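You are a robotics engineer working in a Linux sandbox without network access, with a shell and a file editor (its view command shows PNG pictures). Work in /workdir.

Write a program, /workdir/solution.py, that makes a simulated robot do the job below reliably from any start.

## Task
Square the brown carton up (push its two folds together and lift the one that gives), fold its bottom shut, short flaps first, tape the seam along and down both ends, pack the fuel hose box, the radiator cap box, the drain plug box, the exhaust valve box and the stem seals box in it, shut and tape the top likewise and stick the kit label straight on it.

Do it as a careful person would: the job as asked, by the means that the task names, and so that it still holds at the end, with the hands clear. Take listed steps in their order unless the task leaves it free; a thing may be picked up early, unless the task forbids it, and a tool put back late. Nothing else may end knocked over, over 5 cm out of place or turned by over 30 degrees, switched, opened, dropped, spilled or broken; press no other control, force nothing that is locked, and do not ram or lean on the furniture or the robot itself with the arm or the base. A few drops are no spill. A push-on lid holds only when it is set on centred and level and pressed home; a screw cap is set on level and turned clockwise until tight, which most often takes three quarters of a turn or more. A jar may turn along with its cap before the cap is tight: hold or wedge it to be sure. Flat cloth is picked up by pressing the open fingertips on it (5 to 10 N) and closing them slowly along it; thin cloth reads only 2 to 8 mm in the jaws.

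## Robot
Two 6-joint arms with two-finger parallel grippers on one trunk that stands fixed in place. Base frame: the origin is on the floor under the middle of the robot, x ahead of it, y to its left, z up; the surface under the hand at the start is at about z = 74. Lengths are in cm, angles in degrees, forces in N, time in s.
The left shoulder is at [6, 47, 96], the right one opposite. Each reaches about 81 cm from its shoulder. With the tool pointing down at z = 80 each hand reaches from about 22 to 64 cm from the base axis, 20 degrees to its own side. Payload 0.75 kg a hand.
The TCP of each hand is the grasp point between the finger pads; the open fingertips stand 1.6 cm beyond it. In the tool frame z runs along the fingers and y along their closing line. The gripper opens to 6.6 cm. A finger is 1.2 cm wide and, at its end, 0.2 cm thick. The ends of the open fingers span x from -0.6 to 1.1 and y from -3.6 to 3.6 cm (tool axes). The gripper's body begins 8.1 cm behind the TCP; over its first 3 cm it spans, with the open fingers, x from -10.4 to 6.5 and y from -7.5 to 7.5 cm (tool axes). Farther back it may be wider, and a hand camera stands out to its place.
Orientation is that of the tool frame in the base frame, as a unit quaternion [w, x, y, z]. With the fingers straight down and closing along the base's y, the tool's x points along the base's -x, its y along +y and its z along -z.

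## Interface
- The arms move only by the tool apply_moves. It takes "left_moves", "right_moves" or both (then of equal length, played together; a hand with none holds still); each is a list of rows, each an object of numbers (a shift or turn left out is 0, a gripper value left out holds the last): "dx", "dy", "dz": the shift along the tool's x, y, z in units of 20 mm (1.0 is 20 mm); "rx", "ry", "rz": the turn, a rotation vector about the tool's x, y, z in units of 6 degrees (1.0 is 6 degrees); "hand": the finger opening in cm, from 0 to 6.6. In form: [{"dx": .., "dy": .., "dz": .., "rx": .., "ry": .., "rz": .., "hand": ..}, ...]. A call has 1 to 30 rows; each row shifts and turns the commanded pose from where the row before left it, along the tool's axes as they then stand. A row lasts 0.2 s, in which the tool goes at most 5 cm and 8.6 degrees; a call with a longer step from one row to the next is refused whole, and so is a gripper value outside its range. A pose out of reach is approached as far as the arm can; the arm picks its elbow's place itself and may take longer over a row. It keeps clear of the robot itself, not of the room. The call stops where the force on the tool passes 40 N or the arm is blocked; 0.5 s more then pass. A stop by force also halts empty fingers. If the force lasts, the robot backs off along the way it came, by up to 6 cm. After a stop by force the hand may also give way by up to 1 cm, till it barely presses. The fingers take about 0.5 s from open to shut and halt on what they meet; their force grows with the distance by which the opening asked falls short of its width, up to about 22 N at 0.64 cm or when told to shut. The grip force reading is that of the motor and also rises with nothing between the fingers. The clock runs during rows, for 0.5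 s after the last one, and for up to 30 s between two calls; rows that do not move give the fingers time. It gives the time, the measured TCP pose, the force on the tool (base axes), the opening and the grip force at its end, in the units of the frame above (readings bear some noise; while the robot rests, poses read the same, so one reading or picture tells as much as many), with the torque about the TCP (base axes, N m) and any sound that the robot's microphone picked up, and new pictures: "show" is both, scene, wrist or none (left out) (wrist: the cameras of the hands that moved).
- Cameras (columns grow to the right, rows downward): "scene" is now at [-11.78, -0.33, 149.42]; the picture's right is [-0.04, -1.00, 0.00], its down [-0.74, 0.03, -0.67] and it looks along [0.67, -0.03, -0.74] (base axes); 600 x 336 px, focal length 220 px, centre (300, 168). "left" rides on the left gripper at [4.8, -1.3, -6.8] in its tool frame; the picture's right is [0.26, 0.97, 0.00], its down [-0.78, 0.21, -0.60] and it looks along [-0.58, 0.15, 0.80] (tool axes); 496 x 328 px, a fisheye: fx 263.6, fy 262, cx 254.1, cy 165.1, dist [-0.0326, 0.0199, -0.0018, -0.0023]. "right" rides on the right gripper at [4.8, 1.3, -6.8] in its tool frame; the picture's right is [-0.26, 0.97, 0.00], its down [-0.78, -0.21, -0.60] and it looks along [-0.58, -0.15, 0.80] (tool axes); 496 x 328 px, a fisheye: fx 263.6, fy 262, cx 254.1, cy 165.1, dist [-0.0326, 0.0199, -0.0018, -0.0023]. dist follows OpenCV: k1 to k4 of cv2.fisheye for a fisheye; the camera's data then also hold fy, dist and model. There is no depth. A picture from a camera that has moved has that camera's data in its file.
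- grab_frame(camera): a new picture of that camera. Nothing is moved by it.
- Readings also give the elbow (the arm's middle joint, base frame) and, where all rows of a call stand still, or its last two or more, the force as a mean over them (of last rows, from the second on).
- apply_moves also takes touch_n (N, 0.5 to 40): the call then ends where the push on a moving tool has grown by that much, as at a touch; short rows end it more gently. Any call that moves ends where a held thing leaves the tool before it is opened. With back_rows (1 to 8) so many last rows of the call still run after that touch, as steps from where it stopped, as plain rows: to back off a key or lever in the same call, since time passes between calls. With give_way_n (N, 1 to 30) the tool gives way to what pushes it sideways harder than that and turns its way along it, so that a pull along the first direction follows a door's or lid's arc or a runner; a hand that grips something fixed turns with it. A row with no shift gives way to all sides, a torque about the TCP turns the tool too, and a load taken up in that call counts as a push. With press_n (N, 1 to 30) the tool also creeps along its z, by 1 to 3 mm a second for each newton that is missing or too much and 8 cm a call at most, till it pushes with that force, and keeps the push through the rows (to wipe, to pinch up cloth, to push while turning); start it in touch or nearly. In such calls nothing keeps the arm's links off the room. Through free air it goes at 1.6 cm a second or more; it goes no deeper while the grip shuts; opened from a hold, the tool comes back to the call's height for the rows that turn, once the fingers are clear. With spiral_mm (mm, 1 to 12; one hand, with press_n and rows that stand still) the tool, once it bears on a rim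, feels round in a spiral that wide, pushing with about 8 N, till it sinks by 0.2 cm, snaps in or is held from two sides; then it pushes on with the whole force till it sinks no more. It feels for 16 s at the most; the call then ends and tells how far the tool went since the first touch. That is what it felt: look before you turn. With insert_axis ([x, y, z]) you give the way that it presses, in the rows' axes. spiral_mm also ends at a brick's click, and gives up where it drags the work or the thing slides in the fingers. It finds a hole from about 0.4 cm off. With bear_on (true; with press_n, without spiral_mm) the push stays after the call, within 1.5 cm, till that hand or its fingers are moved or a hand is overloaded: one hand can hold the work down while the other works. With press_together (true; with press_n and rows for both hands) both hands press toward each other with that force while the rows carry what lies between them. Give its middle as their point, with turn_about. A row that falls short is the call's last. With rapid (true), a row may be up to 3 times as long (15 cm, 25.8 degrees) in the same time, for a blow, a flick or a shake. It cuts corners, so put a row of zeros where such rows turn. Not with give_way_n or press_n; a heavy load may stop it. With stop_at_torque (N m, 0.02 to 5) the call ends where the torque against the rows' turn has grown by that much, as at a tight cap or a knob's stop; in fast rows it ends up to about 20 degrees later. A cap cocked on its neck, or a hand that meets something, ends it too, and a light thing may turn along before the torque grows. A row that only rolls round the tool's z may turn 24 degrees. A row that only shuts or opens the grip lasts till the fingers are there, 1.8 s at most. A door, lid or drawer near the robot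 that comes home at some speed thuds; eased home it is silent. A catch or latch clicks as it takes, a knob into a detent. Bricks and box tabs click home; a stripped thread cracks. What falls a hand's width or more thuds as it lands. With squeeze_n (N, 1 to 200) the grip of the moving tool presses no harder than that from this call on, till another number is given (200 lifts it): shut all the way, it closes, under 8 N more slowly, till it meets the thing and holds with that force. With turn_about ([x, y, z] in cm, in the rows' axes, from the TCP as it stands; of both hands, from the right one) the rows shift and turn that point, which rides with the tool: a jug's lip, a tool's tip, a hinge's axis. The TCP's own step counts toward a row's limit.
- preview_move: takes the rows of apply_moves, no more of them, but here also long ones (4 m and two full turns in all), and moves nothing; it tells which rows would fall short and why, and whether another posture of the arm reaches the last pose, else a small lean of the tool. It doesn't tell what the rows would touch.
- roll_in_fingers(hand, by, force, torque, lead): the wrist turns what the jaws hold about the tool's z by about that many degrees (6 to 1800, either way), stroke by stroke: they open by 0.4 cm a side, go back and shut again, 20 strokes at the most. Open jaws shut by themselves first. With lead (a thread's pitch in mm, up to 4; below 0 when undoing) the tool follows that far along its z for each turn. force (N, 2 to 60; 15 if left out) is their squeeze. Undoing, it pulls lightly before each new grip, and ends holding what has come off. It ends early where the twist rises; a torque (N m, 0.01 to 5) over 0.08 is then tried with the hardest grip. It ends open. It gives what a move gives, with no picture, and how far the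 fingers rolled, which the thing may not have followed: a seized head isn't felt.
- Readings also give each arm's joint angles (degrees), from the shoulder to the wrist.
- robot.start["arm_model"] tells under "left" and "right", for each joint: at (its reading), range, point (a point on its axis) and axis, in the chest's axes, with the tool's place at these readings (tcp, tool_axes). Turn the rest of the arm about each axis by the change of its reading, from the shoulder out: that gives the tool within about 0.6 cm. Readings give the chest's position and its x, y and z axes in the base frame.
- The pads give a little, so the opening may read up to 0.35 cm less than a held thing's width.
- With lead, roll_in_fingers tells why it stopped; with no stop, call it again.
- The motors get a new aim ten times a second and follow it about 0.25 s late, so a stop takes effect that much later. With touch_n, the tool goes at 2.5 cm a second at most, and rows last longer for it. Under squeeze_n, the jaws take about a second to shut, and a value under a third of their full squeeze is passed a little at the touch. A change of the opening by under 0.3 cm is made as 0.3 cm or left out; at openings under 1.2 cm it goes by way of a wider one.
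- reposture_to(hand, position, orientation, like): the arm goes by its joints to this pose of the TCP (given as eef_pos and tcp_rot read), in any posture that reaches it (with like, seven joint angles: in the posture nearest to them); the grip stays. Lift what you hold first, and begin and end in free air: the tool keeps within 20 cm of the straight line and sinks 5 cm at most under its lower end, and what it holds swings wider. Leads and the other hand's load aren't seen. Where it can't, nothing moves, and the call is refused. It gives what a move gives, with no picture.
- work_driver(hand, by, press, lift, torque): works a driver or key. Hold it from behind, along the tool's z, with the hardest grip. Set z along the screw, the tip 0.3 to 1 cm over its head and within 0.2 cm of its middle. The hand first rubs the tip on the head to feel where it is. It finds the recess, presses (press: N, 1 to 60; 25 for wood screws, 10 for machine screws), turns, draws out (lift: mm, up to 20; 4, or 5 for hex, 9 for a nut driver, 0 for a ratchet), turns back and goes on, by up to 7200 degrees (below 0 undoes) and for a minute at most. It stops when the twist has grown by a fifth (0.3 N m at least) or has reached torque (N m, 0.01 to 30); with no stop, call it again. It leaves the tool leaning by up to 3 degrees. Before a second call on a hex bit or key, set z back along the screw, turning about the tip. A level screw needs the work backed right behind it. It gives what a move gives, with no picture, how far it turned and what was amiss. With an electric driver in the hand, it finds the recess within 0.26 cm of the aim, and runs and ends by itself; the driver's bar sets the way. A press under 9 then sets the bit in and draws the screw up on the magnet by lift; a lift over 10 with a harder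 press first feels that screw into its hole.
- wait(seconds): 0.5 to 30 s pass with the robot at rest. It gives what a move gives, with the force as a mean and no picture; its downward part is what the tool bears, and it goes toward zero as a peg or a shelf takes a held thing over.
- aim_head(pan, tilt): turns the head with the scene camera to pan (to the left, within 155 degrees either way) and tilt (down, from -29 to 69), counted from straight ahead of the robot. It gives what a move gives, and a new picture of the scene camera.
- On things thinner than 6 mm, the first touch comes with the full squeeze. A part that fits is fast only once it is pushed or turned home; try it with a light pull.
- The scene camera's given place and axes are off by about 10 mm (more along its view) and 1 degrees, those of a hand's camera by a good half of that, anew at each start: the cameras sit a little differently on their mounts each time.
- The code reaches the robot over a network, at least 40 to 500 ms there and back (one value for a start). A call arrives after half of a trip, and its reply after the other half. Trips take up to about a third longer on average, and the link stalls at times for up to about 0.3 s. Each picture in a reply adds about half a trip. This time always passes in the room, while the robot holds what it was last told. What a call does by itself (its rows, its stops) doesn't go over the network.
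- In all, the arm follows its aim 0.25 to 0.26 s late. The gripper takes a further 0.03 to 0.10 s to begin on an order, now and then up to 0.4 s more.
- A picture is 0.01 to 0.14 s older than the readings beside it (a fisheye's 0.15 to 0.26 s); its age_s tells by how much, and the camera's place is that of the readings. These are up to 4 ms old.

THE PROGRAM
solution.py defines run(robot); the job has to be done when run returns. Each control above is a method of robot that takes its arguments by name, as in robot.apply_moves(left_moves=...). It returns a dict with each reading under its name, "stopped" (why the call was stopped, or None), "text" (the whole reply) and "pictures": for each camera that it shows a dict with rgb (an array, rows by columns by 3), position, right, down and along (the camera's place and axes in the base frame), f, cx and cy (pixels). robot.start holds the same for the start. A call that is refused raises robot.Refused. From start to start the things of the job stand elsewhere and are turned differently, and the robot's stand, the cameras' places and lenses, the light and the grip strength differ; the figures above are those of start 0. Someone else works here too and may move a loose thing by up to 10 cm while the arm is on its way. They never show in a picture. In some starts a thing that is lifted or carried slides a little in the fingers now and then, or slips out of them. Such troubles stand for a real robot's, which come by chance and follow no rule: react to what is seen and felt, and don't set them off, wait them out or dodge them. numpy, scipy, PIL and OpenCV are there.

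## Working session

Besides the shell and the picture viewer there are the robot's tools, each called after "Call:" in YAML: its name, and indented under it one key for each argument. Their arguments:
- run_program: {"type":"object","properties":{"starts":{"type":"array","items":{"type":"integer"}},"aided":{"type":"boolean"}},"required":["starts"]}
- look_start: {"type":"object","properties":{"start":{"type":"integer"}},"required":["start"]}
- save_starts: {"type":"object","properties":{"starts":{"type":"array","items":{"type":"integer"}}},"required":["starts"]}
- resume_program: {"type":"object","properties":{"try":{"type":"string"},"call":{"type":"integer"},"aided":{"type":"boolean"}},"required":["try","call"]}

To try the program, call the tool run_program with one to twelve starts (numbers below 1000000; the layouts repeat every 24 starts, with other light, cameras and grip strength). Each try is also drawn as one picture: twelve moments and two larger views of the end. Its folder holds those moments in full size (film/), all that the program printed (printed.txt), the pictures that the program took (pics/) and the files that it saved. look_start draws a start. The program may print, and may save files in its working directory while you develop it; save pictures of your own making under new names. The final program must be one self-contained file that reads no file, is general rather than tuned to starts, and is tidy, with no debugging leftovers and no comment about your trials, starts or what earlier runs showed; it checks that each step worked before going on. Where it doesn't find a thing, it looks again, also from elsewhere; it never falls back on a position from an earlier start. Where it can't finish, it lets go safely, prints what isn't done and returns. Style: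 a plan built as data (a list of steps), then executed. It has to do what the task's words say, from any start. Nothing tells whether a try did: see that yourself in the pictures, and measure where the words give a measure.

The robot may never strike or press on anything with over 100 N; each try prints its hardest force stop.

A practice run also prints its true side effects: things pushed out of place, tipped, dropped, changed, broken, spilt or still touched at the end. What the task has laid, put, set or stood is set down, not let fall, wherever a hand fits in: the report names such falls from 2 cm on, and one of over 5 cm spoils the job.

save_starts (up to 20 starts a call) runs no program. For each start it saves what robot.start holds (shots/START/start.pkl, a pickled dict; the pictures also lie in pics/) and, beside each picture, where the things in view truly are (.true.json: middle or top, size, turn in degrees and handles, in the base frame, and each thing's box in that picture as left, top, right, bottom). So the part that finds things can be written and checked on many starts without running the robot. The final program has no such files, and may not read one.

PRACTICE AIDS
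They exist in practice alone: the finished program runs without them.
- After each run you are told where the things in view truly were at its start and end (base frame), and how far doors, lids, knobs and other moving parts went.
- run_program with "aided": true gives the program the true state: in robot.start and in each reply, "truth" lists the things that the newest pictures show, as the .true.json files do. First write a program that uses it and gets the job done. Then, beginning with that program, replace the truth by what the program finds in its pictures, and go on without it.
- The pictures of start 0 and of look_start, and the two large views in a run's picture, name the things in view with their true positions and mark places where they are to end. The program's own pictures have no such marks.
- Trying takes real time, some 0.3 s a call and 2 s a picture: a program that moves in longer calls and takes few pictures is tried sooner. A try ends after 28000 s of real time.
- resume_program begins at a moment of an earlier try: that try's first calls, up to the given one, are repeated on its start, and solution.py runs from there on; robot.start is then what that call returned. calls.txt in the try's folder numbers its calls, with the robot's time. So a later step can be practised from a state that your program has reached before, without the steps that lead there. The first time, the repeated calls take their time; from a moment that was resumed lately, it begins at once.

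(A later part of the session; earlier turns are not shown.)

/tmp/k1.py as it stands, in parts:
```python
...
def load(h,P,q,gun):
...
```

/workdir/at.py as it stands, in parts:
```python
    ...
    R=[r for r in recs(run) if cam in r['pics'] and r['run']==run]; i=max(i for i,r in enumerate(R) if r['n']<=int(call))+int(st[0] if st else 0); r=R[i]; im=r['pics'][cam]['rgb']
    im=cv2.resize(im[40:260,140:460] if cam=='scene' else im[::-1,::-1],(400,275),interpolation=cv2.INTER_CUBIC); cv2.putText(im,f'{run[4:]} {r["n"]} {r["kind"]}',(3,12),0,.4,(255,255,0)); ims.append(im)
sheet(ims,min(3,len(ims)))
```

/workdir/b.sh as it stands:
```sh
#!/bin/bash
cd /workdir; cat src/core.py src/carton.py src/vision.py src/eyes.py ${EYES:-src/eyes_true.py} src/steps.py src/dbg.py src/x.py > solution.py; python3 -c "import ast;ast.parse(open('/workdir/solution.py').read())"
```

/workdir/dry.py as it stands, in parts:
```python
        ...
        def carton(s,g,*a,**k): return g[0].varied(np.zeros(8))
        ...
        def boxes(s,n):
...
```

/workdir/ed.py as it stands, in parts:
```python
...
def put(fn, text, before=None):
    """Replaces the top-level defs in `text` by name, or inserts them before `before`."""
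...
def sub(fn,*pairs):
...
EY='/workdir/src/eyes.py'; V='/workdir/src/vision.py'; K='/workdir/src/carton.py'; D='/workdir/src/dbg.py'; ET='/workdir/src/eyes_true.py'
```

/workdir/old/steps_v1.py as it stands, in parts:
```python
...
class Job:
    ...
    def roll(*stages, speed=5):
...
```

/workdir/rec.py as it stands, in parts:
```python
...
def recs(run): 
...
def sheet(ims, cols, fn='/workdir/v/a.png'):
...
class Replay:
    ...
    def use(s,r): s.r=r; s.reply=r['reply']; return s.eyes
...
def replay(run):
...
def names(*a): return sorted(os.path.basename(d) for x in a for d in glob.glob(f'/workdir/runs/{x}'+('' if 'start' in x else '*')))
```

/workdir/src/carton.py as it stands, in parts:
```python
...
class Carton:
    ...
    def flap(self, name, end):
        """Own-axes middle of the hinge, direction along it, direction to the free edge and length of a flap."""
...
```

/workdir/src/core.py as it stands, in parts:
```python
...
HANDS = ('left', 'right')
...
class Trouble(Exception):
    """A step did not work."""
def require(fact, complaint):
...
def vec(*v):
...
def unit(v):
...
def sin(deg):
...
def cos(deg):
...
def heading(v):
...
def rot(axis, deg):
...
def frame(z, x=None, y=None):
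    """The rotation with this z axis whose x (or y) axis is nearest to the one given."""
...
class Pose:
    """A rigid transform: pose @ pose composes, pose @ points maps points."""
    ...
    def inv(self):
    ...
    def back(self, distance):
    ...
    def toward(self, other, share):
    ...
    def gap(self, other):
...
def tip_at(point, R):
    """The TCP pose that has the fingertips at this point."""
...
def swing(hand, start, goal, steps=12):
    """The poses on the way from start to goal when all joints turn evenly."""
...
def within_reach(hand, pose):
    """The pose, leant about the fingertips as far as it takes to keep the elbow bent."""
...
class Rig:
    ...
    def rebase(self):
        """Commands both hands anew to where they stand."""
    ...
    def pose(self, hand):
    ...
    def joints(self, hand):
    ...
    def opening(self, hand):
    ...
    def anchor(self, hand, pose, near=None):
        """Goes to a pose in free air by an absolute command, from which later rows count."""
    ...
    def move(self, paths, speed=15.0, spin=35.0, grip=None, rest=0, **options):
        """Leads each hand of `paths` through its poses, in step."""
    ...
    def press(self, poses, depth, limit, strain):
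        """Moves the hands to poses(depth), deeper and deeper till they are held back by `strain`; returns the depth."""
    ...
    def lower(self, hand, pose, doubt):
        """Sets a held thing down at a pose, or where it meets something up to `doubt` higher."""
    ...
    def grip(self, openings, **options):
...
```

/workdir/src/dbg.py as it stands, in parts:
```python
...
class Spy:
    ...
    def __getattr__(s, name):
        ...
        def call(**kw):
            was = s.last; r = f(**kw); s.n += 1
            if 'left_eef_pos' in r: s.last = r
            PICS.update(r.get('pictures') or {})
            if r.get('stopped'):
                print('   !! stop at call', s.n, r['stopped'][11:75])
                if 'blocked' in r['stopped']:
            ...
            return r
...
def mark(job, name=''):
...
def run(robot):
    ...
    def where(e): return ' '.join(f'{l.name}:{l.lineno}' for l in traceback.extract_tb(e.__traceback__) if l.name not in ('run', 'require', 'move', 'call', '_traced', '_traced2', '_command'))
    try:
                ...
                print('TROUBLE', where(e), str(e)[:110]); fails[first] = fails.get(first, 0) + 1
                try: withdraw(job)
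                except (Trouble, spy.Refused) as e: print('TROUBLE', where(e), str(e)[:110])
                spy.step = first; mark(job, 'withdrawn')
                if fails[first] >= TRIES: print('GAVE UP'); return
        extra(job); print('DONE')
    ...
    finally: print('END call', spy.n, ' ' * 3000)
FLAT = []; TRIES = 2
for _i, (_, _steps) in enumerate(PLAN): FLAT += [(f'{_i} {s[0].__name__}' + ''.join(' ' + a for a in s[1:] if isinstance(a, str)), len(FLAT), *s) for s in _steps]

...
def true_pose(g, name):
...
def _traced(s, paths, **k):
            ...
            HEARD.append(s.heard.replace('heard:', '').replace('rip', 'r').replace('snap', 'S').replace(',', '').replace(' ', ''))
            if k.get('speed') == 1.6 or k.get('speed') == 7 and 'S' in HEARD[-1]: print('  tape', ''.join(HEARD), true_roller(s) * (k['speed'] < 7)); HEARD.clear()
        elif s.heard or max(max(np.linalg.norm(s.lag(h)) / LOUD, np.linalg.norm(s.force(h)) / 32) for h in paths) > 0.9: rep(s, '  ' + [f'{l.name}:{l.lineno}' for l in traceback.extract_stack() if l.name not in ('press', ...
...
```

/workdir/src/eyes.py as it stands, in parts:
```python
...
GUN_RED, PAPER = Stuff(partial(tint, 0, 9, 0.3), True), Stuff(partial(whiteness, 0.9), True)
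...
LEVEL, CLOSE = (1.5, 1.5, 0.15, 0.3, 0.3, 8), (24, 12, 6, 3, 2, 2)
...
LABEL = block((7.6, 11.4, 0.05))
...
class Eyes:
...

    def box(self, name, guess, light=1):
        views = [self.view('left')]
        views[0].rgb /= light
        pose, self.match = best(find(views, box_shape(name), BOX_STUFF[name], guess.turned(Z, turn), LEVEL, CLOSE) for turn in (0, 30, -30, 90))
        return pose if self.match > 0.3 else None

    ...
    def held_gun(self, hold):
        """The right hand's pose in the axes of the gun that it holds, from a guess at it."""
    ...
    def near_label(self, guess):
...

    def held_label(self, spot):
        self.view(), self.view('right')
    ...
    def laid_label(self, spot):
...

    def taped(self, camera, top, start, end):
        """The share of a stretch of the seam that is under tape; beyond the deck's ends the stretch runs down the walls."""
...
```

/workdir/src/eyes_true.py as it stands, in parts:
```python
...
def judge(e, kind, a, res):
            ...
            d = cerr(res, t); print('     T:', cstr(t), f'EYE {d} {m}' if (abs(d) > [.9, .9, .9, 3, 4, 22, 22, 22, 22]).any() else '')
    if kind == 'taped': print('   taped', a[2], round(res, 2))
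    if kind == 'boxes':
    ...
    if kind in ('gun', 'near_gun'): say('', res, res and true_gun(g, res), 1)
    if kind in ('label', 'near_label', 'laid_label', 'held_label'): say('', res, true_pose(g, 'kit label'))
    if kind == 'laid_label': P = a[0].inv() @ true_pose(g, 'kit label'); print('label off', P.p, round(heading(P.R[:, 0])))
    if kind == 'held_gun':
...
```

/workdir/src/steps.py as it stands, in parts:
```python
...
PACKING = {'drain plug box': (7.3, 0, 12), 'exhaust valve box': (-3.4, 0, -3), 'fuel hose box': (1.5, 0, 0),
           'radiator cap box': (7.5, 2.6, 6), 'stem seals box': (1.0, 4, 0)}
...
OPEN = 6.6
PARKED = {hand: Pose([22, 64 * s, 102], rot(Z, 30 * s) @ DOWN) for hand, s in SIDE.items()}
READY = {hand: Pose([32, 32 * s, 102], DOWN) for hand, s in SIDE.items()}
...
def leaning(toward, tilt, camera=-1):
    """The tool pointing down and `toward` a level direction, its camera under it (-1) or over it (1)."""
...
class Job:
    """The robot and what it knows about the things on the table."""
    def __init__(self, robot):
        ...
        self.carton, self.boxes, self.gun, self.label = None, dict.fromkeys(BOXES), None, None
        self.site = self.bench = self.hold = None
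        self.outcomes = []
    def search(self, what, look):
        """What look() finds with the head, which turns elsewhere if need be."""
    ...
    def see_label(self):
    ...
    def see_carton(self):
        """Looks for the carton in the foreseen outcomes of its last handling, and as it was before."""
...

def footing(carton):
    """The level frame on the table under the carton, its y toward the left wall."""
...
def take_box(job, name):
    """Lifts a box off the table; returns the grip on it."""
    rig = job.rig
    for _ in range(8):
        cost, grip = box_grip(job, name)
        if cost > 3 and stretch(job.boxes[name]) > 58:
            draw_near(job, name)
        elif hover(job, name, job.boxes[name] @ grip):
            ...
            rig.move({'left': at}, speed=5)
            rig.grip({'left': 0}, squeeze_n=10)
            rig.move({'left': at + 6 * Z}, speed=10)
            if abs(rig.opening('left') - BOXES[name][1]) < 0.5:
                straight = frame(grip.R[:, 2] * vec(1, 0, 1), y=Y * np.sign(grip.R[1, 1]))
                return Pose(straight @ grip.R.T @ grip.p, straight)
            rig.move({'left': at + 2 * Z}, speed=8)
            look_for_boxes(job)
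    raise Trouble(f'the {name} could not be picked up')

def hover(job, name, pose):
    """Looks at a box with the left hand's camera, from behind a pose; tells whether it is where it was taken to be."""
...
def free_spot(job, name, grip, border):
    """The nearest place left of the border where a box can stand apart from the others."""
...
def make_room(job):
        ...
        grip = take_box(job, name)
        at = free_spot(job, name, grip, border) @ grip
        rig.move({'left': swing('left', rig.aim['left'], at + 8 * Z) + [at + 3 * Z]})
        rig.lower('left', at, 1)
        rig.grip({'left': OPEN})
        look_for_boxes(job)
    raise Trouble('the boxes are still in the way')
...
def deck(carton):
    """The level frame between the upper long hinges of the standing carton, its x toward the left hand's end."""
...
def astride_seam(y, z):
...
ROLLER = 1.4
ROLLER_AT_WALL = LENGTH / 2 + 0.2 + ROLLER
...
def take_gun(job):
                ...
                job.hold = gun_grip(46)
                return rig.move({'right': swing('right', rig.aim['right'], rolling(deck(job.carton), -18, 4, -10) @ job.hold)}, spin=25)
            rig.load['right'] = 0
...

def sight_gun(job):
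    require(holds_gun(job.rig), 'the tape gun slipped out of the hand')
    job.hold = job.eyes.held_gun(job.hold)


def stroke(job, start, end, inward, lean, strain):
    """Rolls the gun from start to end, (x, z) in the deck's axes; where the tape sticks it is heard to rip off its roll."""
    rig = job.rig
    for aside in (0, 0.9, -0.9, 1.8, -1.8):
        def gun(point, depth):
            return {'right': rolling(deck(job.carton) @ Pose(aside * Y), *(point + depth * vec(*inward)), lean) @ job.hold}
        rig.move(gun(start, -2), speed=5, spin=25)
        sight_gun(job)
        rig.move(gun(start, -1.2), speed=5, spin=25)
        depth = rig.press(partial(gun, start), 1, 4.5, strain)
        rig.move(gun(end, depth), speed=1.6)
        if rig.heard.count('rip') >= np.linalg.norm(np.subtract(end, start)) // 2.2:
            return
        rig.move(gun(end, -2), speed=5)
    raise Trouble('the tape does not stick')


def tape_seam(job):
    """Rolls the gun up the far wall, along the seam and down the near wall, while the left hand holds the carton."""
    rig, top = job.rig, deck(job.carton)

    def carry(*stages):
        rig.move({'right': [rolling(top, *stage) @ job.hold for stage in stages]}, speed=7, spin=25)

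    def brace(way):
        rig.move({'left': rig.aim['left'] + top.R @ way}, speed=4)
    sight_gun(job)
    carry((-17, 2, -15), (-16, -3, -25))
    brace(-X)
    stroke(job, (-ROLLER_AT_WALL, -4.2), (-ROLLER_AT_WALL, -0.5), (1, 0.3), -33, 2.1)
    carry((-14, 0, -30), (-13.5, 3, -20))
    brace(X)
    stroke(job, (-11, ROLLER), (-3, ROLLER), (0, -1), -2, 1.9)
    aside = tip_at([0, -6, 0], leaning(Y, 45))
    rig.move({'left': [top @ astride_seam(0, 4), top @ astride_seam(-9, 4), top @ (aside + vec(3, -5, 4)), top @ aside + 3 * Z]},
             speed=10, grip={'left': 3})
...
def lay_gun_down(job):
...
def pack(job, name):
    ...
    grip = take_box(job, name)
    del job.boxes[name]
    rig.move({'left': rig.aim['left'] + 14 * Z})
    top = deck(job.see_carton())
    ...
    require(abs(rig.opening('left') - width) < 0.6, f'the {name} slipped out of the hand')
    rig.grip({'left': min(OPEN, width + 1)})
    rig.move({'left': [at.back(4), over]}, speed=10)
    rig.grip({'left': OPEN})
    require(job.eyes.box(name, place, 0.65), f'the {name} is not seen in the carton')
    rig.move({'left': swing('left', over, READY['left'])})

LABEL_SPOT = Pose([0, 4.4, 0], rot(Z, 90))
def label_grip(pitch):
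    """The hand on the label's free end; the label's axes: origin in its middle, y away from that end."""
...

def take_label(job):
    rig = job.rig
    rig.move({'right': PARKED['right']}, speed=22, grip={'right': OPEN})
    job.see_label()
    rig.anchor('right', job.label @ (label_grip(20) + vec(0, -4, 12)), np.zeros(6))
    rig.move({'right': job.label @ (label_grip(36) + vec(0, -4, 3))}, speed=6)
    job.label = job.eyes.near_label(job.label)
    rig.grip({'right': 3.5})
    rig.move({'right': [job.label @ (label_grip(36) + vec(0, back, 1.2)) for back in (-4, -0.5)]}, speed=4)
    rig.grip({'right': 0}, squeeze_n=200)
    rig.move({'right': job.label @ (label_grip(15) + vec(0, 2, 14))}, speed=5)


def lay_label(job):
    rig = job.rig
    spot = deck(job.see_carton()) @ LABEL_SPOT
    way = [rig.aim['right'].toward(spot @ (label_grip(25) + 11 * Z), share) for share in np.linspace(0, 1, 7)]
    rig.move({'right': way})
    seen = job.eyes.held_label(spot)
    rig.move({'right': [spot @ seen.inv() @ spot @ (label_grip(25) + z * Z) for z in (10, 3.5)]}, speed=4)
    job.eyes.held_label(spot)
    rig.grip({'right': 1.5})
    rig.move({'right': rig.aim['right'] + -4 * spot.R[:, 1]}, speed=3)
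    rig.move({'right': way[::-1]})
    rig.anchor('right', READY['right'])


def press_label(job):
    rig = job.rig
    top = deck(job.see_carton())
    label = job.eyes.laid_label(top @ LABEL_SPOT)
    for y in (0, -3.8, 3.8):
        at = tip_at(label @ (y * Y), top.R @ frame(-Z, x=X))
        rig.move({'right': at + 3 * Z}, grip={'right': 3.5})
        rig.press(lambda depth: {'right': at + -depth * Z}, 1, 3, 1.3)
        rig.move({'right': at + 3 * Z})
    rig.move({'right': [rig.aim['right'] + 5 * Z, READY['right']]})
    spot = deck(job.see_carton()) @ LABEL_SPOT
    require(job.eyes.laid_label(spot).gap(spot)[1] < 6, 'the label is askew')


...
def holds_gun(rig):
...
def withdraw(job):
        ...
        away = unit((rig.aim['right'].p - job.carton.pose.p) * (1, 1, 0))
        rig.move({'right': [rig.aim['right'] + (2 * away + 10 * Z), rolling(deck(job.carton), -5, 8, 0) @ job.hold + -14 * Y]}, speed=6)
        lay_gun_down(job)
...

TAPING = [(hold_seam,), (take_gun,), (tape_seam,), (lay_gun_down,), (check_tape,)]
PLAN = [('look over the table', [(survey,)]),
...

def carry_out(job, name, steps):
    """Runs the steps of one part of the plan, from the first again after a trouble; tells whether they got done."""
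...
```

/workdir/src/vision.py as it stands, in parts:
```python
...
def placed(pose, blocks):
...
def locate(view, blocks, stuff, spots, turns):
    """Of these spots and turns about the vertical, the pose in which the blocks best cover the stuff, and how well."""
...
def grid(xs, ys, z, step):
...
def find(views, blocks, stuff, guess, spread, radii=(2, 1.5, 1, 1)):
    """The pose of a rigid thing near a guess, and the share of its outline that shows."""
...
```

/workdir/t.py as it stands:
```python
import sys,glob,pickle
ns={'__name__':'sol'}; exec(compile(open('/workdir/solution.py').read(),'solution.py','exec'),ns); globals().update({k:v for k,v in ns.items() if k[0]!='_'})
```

```bash
cd /workdir && cat > e.py <<'EOF'
from ed import *
put(S,'''
def sight_gun(job):
    require(holds_gun(job.rig), 'the tape gun slipped out of the hand')
    job.hold = job.eyes.held_gun(job.hold)
def step_aside(job):
    """Moves the left hand off the seam, to hold the carton by one flap."""
    rig, top = job.rig, deck(job.carton)
    aside = tip_at([0, -6, 0], leaning(Y, 45))
    if rig.aim['left'].gap(top @ aside)[1] > 20:
        rig.move({'left': [top @ astride_seam(0, 4), top @ astride_seam(-9, 4), top @ (aside + vec(3, -5, 4)), top @ aside + 3 * Z]},
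                 speed=10, grip={'left': 3})
        rig.press(lambda depth: {'left': top @ aside + -depth * Z}, 1, 3, 2.4)
def stroke(job, way, inward, lean, strain, pieces):
    """Rolls the gun along a way in the deck's axes; each piece of tape that sticks is heard to rip off the roll."""
    rig, top, drift = job.rig, deck(job.carton), np.zeros(3)
    along = unit(np.subtract(way[-1], way[0]))

    def gun(point, depth):
        return {'right': rolling(top, point + depth * inward - drift, lean) @ job.hold}
    for aside, harder in [(0, 1), (0, 1.25), (0.7, 1.25), (-0.7, 1.25)]:
        rig.move(gun(way[0], -2), speed=5, spin=25)
        sight_gun(job)
        for _ in range(3):
            rig.move(gun(way[0], -1.2), speed=5, spin=25)
            depth = rig.press(partial(gun, way[0]), 1, 4, strain * harder)
            miss = top.inv() @ (rig.pose('right') @ job.eyes.held_gun(job.hold).inv()).p - way[0] - aside * Y
            if abs(miss @ Y) < 0.8 and abs(miss @ along) < 1:
                break
            rig.move(gun(way[0], -1.2), speed=5)
            drift += miss - inward * (miss @ inward)
        heard, drift = '', drift + miss - inward * (miss @ inward)
        for point in way[1:]:
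            if point[0] > 0:
                step_aside(job)
            rig.move(gun(point, depth), speed=1.6)
            heard += rig.heard
        rig.move(gun(way[-1], -1.5), speed=5)
        if heard.count('rip') >= pieces - 1:
            return
    raise Trouble('the tape does not stick')
def tape_seam(job):
    """Rolls the gun up the far wall, along the seam and down the near wall, while the left hand holds the carton."""
    rig, top = job.rig, deck(job.carton)

    def carry(*stages):
        rig.move({'right': [rolling(top, (x, 0, z), lean) @ job.hold for x, z, lean in stages]}, speed=7, spin=25)

    def brace(way):
        rig.move({'left': rig.aim['left'] + top.R @ way}, speed=4)
    sight_gun(job)
    carry((-17, 2, -15), (-16, -3, -25))
    brace(-X)
    stroke(job, [(-ROLLER_AT_WALL, 0, z) for z in (-4.8, -0.8)], X, -33, 1.7, 3)
    carry((-14, 3, -20))
    brace(X)
    stroke(job, [(x, 0, ROLLER) for x in (-11, -3, 11)], -Z, 8, 1.7, 12)
    carry((14.5, 3, 15), (15, 3, 55))
    sight_gun(job)
    brace(X)
    stroke(job, [(ROLLER_AT_WALL, 0, z) for z in (-1, -4.9)], -X, 55, 1.1, 3)
    carry((18, -3, 35), (24, 1, 20), (22, 10, 0))
    rig.move({'right': rolling(top, (-5, 0, 8), 0) @ job.hold + -14 * Y})
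    sight_gun(job)
    brace(-X)
    rig.move({'left': [rig.aim['left'] + 6 * Z, READY['left']]})
def rolling(top, point, lean):
    """The gun along the seam, leaning ahead, its roller at this point in the deck's axes."""
    return top @ Pose(point, frame(Y, y=[sin(lean), 0, cos(lean)]))
''','def stroke')
sub(S,"rolling(deck(job.carton), -18, 4, -10)","rolling(deck(job.carton), (-18, 0, 4), -10)","rolling(deck(job.carton), -5, 8, 0)","rolling(deck(job.carton), (-5, 0, 8), 0)")
EOF
python3 e.py; ./b.sh; cat > t1.py <<'EOF'
from rec import *
for run in names('100','101','107'):
  g,R=replay(run)
  for r in R:
    if r['kind']=='box' and len(r['args'])==3:
        e=g.use(r); n,P,l=r['args']; e.box(n,P,l); m=e.match; o=[]
        for k in list(PACKING)[list(PACKING).index(n)+1:]: e.box(k,P,l); o.append(round(e.match,2))
        print(run,n[:6],round(m,2),*o)
EOF
python3 t1.py
```

```text
101_start1 exhaus 0.86 0.0 0.0 0.0
101_start1 fuel h 0.58 0.0 0.0
101_start1 radiat 0.42 0.0
101_start1 stem s 0.84
107_start1 drain  0.73 0.67 0.0 0.0 0.0
107_start6 drain  0.83 0.83 0.0 0.0 0.0
107_start6 exhaus 0.86 0.0 0.0 0.0
107_start6 fuel h 0.58 0.0 0.0
107_start6 radiat 0.35 0.0
107_start6 stem s 0.84
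107_start7 drain  0.8 0.67 0.0 0.0 0.0
107_start7 exhaus 0.56 0.0 0.0 0.0
107_start7 fuel h 0.48 0.0 0.0
107_start7 radiat 0.25 0.0
```

```bash
cd /workdir && grep -A14 "10 check_tape" runs/107_start6/printed.txt | cut -c1-120; python3 - <<'EOF'
from rec import *
R=[r for r in recs('107_start6') if 'label' in r['kind']][1:]; ims=[]
for r in R:
    for c,p in r['pics'].items():
        im=p['rgb']; im=cv2.resize(im[60:225,240:480] if c=='scene' else im[::-1,::-1],(300,206),interpolation=cv2.INTER_CUBIC); cv2.putText(im,f'{r["n"]} {r["kind"]}',(3,12),0,.4,(255,255,0)); ims.append(im)
sheet(ims,4)
EOF
```

```text
@675 t1191 10 check_tape
@684 t1208 11 take_label
     T: p [35.7 -6.8 79.2] yaw 143 tilt 0 sq 88 B[] T[f90 l90] 
   EYE held_label  [-0.4  0.2 -7.9  0.6] 113.79
   EYE held_label  [-1.   0.7 -1.8  0.6] 113.79
@697 t1229 11 lay_label
     T: p [35.7 -6.8 79.2] yaw 143 tilt 0 sq 88 B[] T[f90 r96 b90 l90] 
label off [-0.   0.5 -0.1] -1
  press_label:1455 r e [0.1 0.1 1.4] F [-3 -6 28] w3.7   
  press_label:1455 r e [0.1 0.  1.5] F [-2 -7 28] w3.7   
     T: p [35.7 -6.8 79.2] yaw 143 tilt 0 sq 88 B[] T[f90 r96 b90 l90] 
label off [-0.   0.5 -0.1] 0
@718 t1249 11 press_label
DONE
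END call 718                                                                                                            
```

View /workdir/v/a.png

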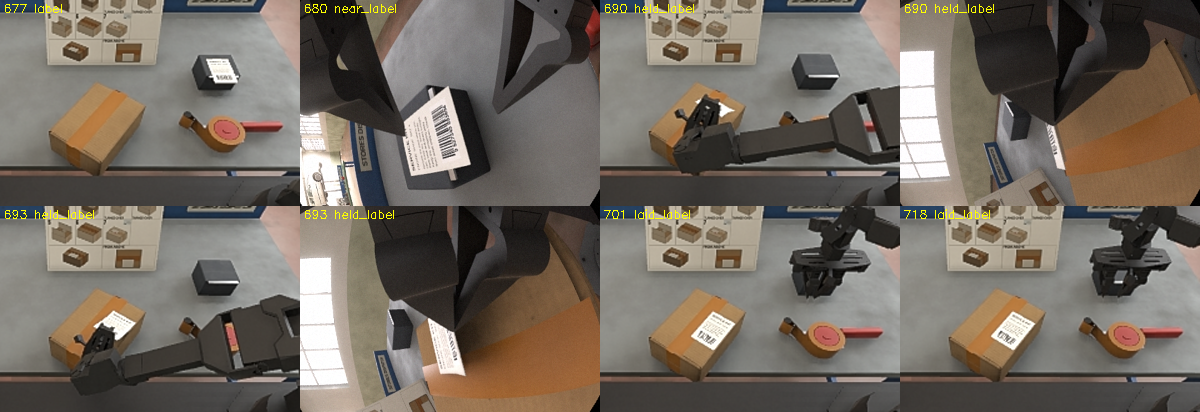

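```bash
cd /workdir && cat > e.py <<'EOF'
from ed import *
s=open(EY).read()
a=s.index("    def held_label"); b=s.index("    def taped")
s=s[:a]+'''    def laid_label(self, guess):
        view, turn = self.view(), Pose(R=guess.R)
        there, _ = locate(view, placed(turn, LABEL), PAPER, guess.p + grid((-7, 7), (-7, 7), 0, 0.5), range(-30, 31, 5))
        pose, self.match = find([view], LABEL, PAPER, there @ turn, LEVEL)
        return pose if self.match > 0.25 else None

'''+s[b:]
open(EY,'w').write(s)
sub(EY,"""    def box(self, name, guess, light=1):
        views = [self.view('left')]
        views[0].rgb /= light
""","""    def box(self, name, guess, shaded=False):
        views = [self.view('left')]
        views[0].rgb /= 0.65 if shaded else 1
""","""for turn in (0, 30, -30, 90))
        return pose if self.match > 0.3 else None""","""for turn in (0, 30, -30, 90))
        return pose if self.match > (0.1 if shaded else 0.3) else None""")
sub(ET,"if kind == 'laid_label': P = a[0].inv() @ true_pose(g, 'kit label'); print('label off', P.p, round(heading(P.R[:, 0])))","if kind == 'laid_label': P = a[0].inv() @ true_pose(g, 'kit label'); print('label off', P.p, round(heading(P.R[:, 0])), m)")
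put(S,'''
def level(pose):
    return Pose(pose.p * (1, 1, 0), rot(Z, heading(pose.R[:, 0])))
''','def footing')
put(S,'''
def take_label(job):
    rig = job.rig
    rig.move({'right': PARKED['right']}, speed=22, grip={'right': OPEN})
    job.see_label()
    rig.anchor('right', within_reach('right', job.label @ (label_grip(20) + vec(0, -4, 12))), np.zeros(6))
    rig.move({'right': job.label @ (label_grip(36) + vec(0, -4, 3))}, speed=6)
    label = job.eyes.near_label(job.label)
    require(label, 'the label is not seen on its feeder')
    rig.grip({'right': 3.5})
    rig.move({'right': [label @ (label_grip(36) + vec(0, back, 1.2)) for back in (-4, -0.5)]}, speed=4)
    rig.grip({'right': 0}, squeeze_n=200)
    rig.move({'right': label @ (label_grip(15) + vec(0, 2, 14))}, speed=5)
def lay_label(job):
    rig = job.rig
    aim = spot = deck(job.see_carton()) @ LABEL_SPOT
    way = [rig.aim['right'].toward(spot @ (label_grip(25) + 11 * Z), share) for share in np.linspace(0, 1, 7)]
    rig.move({'right': way})
    for _ in range(3):
        rig.move({'right': aim @ (label_grip(25) + 3.5 * Z)}, speed=4)
        seen = job.eyes.laid_label(spot @ Pose(1.8 * Z, rot(X, -17)))
        require(seen, 'the label is not in the hand')
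        if np.less(level(seen).gap(level(spot)), (1.2, 3)).all():
            break
        aim = level(spot) @ level(seen).inv() @ aim
        rig.move({'right': aim @ (label_grip(25) + 7 * Z)}, speed=6)
    rig.move({'right': aim @ (label_grip(25) + 3.5 * Z)}, speed=4)
    rig.grip({'right': 1.5})
    rig.move({'right': rig.aim['right'] + -4 * spot.R[:, 1]}, speed=3)
    rig.move({'right': way[::-1]})
    rig.anchor('right', READY['right'])
def see_laid_label(job):
    """The label on the carton, and where it should be."""
    spot = deck(job.see_carton()) @ LABEL_SPOT
    return job.search('the label', lambda: job.eyes.laid_label(spot)), spot
def press_label(job):
    rig = job.rig
    label, _ = see_laid_label(job)
    for y in (0, -3.8, 3.8):
        at = tip_at(label @ (y * Y), deck(job.carton).R @ frame(-Z, x=X))
        rig.move({'right': at + 3 * Z}, grip={'right': 3.5})
        rig.press(lambda depth: {'right': at + -depth * Z}, 1, 3, 1.2)
        rig.move({'right': at + 3 * Z})
    rig.move({'right': [rig.aim['right'] + 5 * Z, READY['right']]})
    require(Pose.gap(*see_laid_label(job))[1] < 6, 'the label is askew')
def withdraw(job):
    """After a trouble: puts down what the hands hold, takes them clear and looks at the carton anew."""
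    rig = job.rig
    rig.rebase()
    if rig.load['right'] and holds_gun(rig):
        away = unit((rig.aim['right'].p - job.carton.pose.p) * (1, 1, 0))
        rig.move({'right': [rig.aim['right'] + (2 * away + 10 * Z), rolling(deck(job.carton), (-5, 0, 8), 0) @ job.hold + -14 * Y]}, speed=6)
        lay_gun_down(job)
    if job.taken_at and 1.5 < rig.opening('left') < 6:
        above = rig.aim['left'] + max(0, 98 - rig.aim['left'].p[2]) * Z
        rig.move({'left': above}, speed=8)
        set_box_down(job, job.taken_at)
    rig.load['right'], job.taken_at = 0, None
    rig.grip({hand: min(OPEN, rig.opening(hand) + 2) for hand in HANDS})
    clear = {hand: rig.aim[hand].back(5) + np.clip(102 - rig.aim[hand].back(5).p[2], 0, 10) * Z for hand in HANDS}
    rig.move(clear, speed=8)
    for hand in HANDS:
        if rig.joints(hand)[4] < 0:
            rig.anchor(hand, READY[hand])
        rig.move({hand: swing(hand, rig.aim[hand], READY[hand])})
    if job.carton:
        job.see_carton()
def carry_out(job, part):
    """Runs the steps of one part of the plan, from the first again after a trouble; tells whether it got done."""
    for attempt in range(ATTEMPTS + 1):
        try:
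            if attempt:
                withdraw(job)
                if part.done and part.done(job):
                    return True
            if attempt < ATTEMPTS:
                for action, *args in part.steps:
                    action(job, *args)
                return True
        except (Trouble, job.rig.robot.Refused) as trouble:
            print(f'Trouble trying to {part.name}: {trouble}.')
    return False
def run(robot):
    job = Job(robot)
    for number, part in enumerate(PLAN):
        if not carry_out(job, part):
            return print(f'Not done: {"; ".join(part.name for part in PLAN[number:])}.')
    print('The job is done.')
''','def press_label')
put(S,'''
def set_box_down(job, at):
    rig = job.rig
    rig.move({'left': swing('left', rig.aim['left'], at + 8 * Z) + [at + 3 * Z]})
    rig.lower('left', at, 1)
    job.taken_at = None
    rig.grip({'left': OPEN})
''','def hover')
sub(S,"""        at = free_spot(job, name, grip, border) @ grip
        rig.move({'left': swing('left', rig.aim['left'], at + 8 * Z) + [at + 3 * Z]})
        rig.lower('left', at, 1)
        rig.grip({'left': OPEN})
""","""        set_box_down(job, free_spot(job, name, grip, border) @ grip)
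""",
"""            rig.grip({'left': 0}, squeeze_n=10)
""","""            rig.grip({'left': 0}, squeeze_n=10)
            job.taken_at = at
""",
"""            rig.move({'left': at + 2 * Z}, speed=8)
""","""            set_box_down(job, at + 0.5 * Z)
""",
"self.site = self.bench = self.hold = None","self.site = self.bench = self.hold = self.taken_at = None",
"    del job.boxes[name]\n","",
"""    rig.grip({'left': min(OPEN, width + 1)})
""","""    job.taken_at = None
    rig.grip({'left': min(OPEN, width + 1)})
""",
"""    require(job.eyes.box(name, place, 0.65), f'the {name} is not seen in the carton')
""","""    require(job.eyes.box(name, place, True), f'the {name} is not seen in the carton')
    del job.boxes[name]
""",
"""    rig = job.rig
    x, floor, lean = PACKING[name]
""","""    rig = job.rig
    if name not in job.boxes:
        return
    x, floor, lean = PACKING[name]
""")
s=open(S).read()
a=s.index("TAPING = "); b=s.index("def carry_out")
s=s[:a]+'''Part = namedtuple('Part', 'name steps done', defaults=[None])
TAPING = [(hold_seam,), (take_gun,), (tape_seam,), (lay_gun_down,), (check_tape,)]
PLAN = [Part('look over the table', [(survey,)]),
        Part('open the flat carton', [(make_room,), (slide_flat,), (break_open,)]),
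        Part('square the carton up', [(stand_up,), (true_up,)]),
        Part('shut and tape its bottom', [(turn_for_taping,), (fold_short_flaps, HANDS), (push_long_flaps, HANDS, 0), *TAPING], is_taped),
        Part('turn it over', [(roll_over, 0), (roll_over, 1), (spread_flaps, 'long'), (spread_flaps, 'short')]),
        *[Part(f'pack the {name}', [(pack, name)]) for name in PACKING],
        Part('shut and tape its top', [(turn_for_taping,), (fold_short_flaps, ['right']), (fold_long_top_flaps,), *TAPING], is_taped),
        Part('lay the label on it', [(take_label,), (lay_label,)]),
        Part('press the label on', [(press_label,)])]
ATTEMPTS = 5


'''+s[b:]
open(S,'w').write(s)
sub(D,"for _i, (_, _steps) in enumerate(PLAN)","for _i, (_, _steps, _) in enumerate(PLAN)",
"""                try: withdraw(job)
                except (Trouble, spy.Refused) as e: print('TROUBLE', where(e), str(e)[:110])
                spy.step = first; mark(job, 'withdrawn')
                if fails[first] >= TRIES""","""                part = PLAN[int(name.split()[0])]; done = False
                for _ in range(2):
                    try: withdraw(job); done = bool(part.done and part.done(job)); break
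                    except (Trouble, spy.Refused) as e: print('TROUBLE', where(e), str(e)[:110])
                spy.step = first + done * len(part.steps); mark(job, 'withdrawn')
                if not done and fails[first] >= TRIES""",
"TRIES = 2","TRIES = 3",
"""            if r.get('stopped'):
""","""            if r.get('stopped') and not ('left the tool' in r['stopped'] and 'fold_short_flaps' in [l.name for l in traceback.extract_stack()]):
""",
"if k.get('speed') == 1.6 or","if k.get('speed') == 1.6 and abs((deck(s.robot.job.carton).inv() @ s.aim['right'] @ s.robot.job.hold.inv()).p[0]) > 6 or")
sub(ET,"if kind == 'taped': print(","if kind == 'taped' and res < 1: print(")
EOF
python3 e.py && ./b.sh && H=142 ./dry.py 107_start7 && python3 - <<'EOF'
from rec import *
g,R=replay('107_start6')
r=[r for r in R if r['kind']=='held_label'][-1]; e=g.use(r); spot=r['args'][0]
P=e.laid_label(spot @ Pose(1.8 * Z, rot(X, -17))); print(e.match,P.p,heading(P.R[:,0]),r['truth']['kit label'])
EOF
```

```text
Traceback (most recent call last):
  File "/workdir/./dry.py", line 55, in <module>
    for run in sorted(glob.glob(f'/workdir/runs/{sys.argv[1]}'+('' if 'start' in sys.argv[1] else '*'))): dry(run,*map(int,sys.argv[2:]))
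                                                                                                          ~~~^^^^^^^^^^^^^^^^^^^^^^^^^^^^
  File "/workdir/./dry.py", line 49, in dry
    with contextlib.redirect_stdout(io.StringIO()): action(job,*args)
                                                    ~~~~~~^^^^^^^^^^^
  File "solution.py", line 1314, in tape_seam
    stroke(job, [(-ROLLER_AT_WALL, 0, z) for z in (-4.8, -0.8)], X, -33, 1.7, 3)
    ~~~~~~^^^^^^^^^^^^^^^^^^^^^^^^^^^^^^^^^^^^^^^^^^^^^^^^^^^^^^^^^^^^^^^^^^^^^^
  File "solution.py", line 1294, in stroke
    rig.move(gun(point, depth), speed=1.6)
    ~~~~~~~~^^^^^^^^^^^^^^^^^^^^^^^^^^^^^^
  File "solution.py", line 1778, in _traced
    if k.get('speed') == 1.6 and abs((deck(s.robot.job.carton).inv() @ s.aim['right'] @ s.robot.job.hold.inv()).p[0]) > 6 or k.get('speed') == 7 and 'S' in HEARD[-1]: print('  tape', ''.join(HEARD), true_roller(s) * (k['speed'] < 7)); HEARD.clear()
                                           ^^^^^^^^^^^^^^^^^^
AttributeError: 'NoneType' object has no attribute 'carton'
```

```bash
cd /workdir && cat dry.py && wc -l src/*.py && cat b.sh
```

```text
#!/usr/bin/env python3
# dry.py RUN CALL: kinematic dry run of solution.py from a mark; the eyes return what is expected
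from t import *
import t,io,contextlib
ns=t.ns; picklable()
def dry(run,call=None):
    E=list(states(run+'/state3.pkl')); e=[e for e in E if e[1]==call][-1] if call else E[0]
    job=pickle.loads(e[4]); job.bench.R=rot(Z,float(os.environ.get("H",140))); rig=job.rig; job.outcomes=[]
    class Fake:
        Refused=ValueError
        def __init__(s): s.P=dict(rig.sent); s.q={h:joints_for(h,s.P[h]) for h in HANDS}; s.w={h:2.0 for h in HANDS}; s.room=(99,); s.start=s.r(); s.t=0
        def r(s):
            d={'clock':0,'stopped':None,'text':'heard: '+'rip, '*12}
            for h in HANDS:
                q=joints_for(h,s.P[h],s.q[h]); s.q[h]=s.q[h] if q is None else q
                P=(pose_for(h,s.q[h]+rig.zero[h])@pose_for(h,s.q[h]).inv()).inv()@rig.aim[h]; x,y,z,w=Rotation.from_matrix(P.R).as_quat()
                d.update({h+'_eef_pos':P.p,h+'_tcp_rot':[w,x,y,z],h+'_joint angles':np.insert(s.q[h],2,0),h+'_force':[0,0,0],h+'_torque':[0,0,0],h+'_gripper_width':s.w[h]})
            return d
        def apply_moves(s,**k):
            at=[f'{l.name}:{l.lineno}' for l in traceback.extract_stack() if l.filename=='solution.py' and l.name not in('call','move','_traced','_traced2','grip','approach','press','roll')][-1]
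            s.t+=0.8+0.2*len(k.get('left_moves') or k['right_moves'])
            for h in HANDS:
                for r in k.get(h+'_moves',[]):
                    s.P[h]=s.P[h]@Pose(2*vec(r['dx'],r['dy'],r['dz']),turn_matrix(6*vec(r['rx'],r['ry'],r['rz']))); q=joints_for(h,s.P[h],s.q[h]); s.q[h]=s.q[h] if q is None else q
                    s.room=min(s.room,(round(joint_room(s.q[h])),h,at,s.q[h].round().tolist()))
            return s.r()
        def reposture_to(s,hand,position,orientation,like):
            w,x,y,z=orientation; s.P[hand]=Pose(position,Rotation.from_quat([x,y,z,w]).as_matrix()); s.q[hand]=np.delete(like,2); return s.r()
        def __getattr__(s,n): return lambda **k: s.r()
    f=Fake(); rig.robot=Spy(f); ns['require']=lambda *a:0; ns['holds_gun']=ns['holds_card']=lambda *a:True; real=job.eyes
    class Blind:
        held_gun=near_gun=near_label=held_label=laid_label=lambda s,g,*a: g
        on_table=staticmethod(real.on_table)
        def carton(s,g,*a,**k): return g[0].varied(np.zeros(8))
        def box(s,n,g,*a): f.w['left']=BOXES[n][1]; s.n=n; return g
        def boxes(s,n):
            if traceback.extract_stack()[-6].name=='draw_near': job.boxes[s.n]=Pose([50,20,job.boxes[s.n].p[2]])
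            return job.boxes
        def gun(s): return job.gun
        def label(s): return job.label
        def __getattr__(s,n): return lambda *a,**k: True
    spot=ns['free_spot']
    def fs(job,name,*a): job.boxes[name]=spot(job,name,*a); return job.boxes[name]
    ns['free_spot']=fs; job.eyes=Blind(); job.boxes={n:job.boxes.get(n) or Pose([40,50,76]) for n in (job.boxes if call else BOXES)}; step=e[2]; todo=[]
    while step<len(FLAT) and not FLAT[step][0].startswith(UNTIL): todo.append(FLAT[step][:1]+FLAT[step][2:]); step+=1
    try:
      for name,action,*args in todo:
        f.room=(99,)
        with contextlib.redirect_stdout(io.StringIO()): action(job,*args)
        if f.room[0]<5: print(name,*f.room)
      print('dry ok',run[-10:],round(f.t))
    except Trouble as x:
        print('DRY FAIL',run[-10:],name,x,[f'{l.name}:{l.lineno} {l.line[:70]}' for l in traceback.extract_tb(x.__traceback__) if l.filename=='solution.py' and l.name not in('move','_command','_traced','_traced2','in_step','swing')])
    ns['free_spot']=spot
for run in sorted(glob.glob(f'/workdir/runs/{sys.argv[1]}'+('' if 'start' in sys.argv[1] else '*'))): dry(run,*map(int,sys.argv[2:]))
   78 src/carton.py
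  314 src/core.py
  177 src/dbg.py
    8 src/e1.py
   28 src/e2.py
   81 src/explore_base.py
  168 src/eyes.py
   52 src/eyes_true.py
   55 src/gun.py
  823 src/steps.py
  194 src/vision.py
    1 src/x.py
 1979 total
#!/bin/bash
cd /workdir; cat src/core.py src/carton.py src/vision.py src/eyes.py ${EYES:-src/eyes_true.py} src/steps.py src/dbg.py src/x.py > solution.py; python3 -c "import ast;ast.parse(open('/workdir/solution.py').read())"
```

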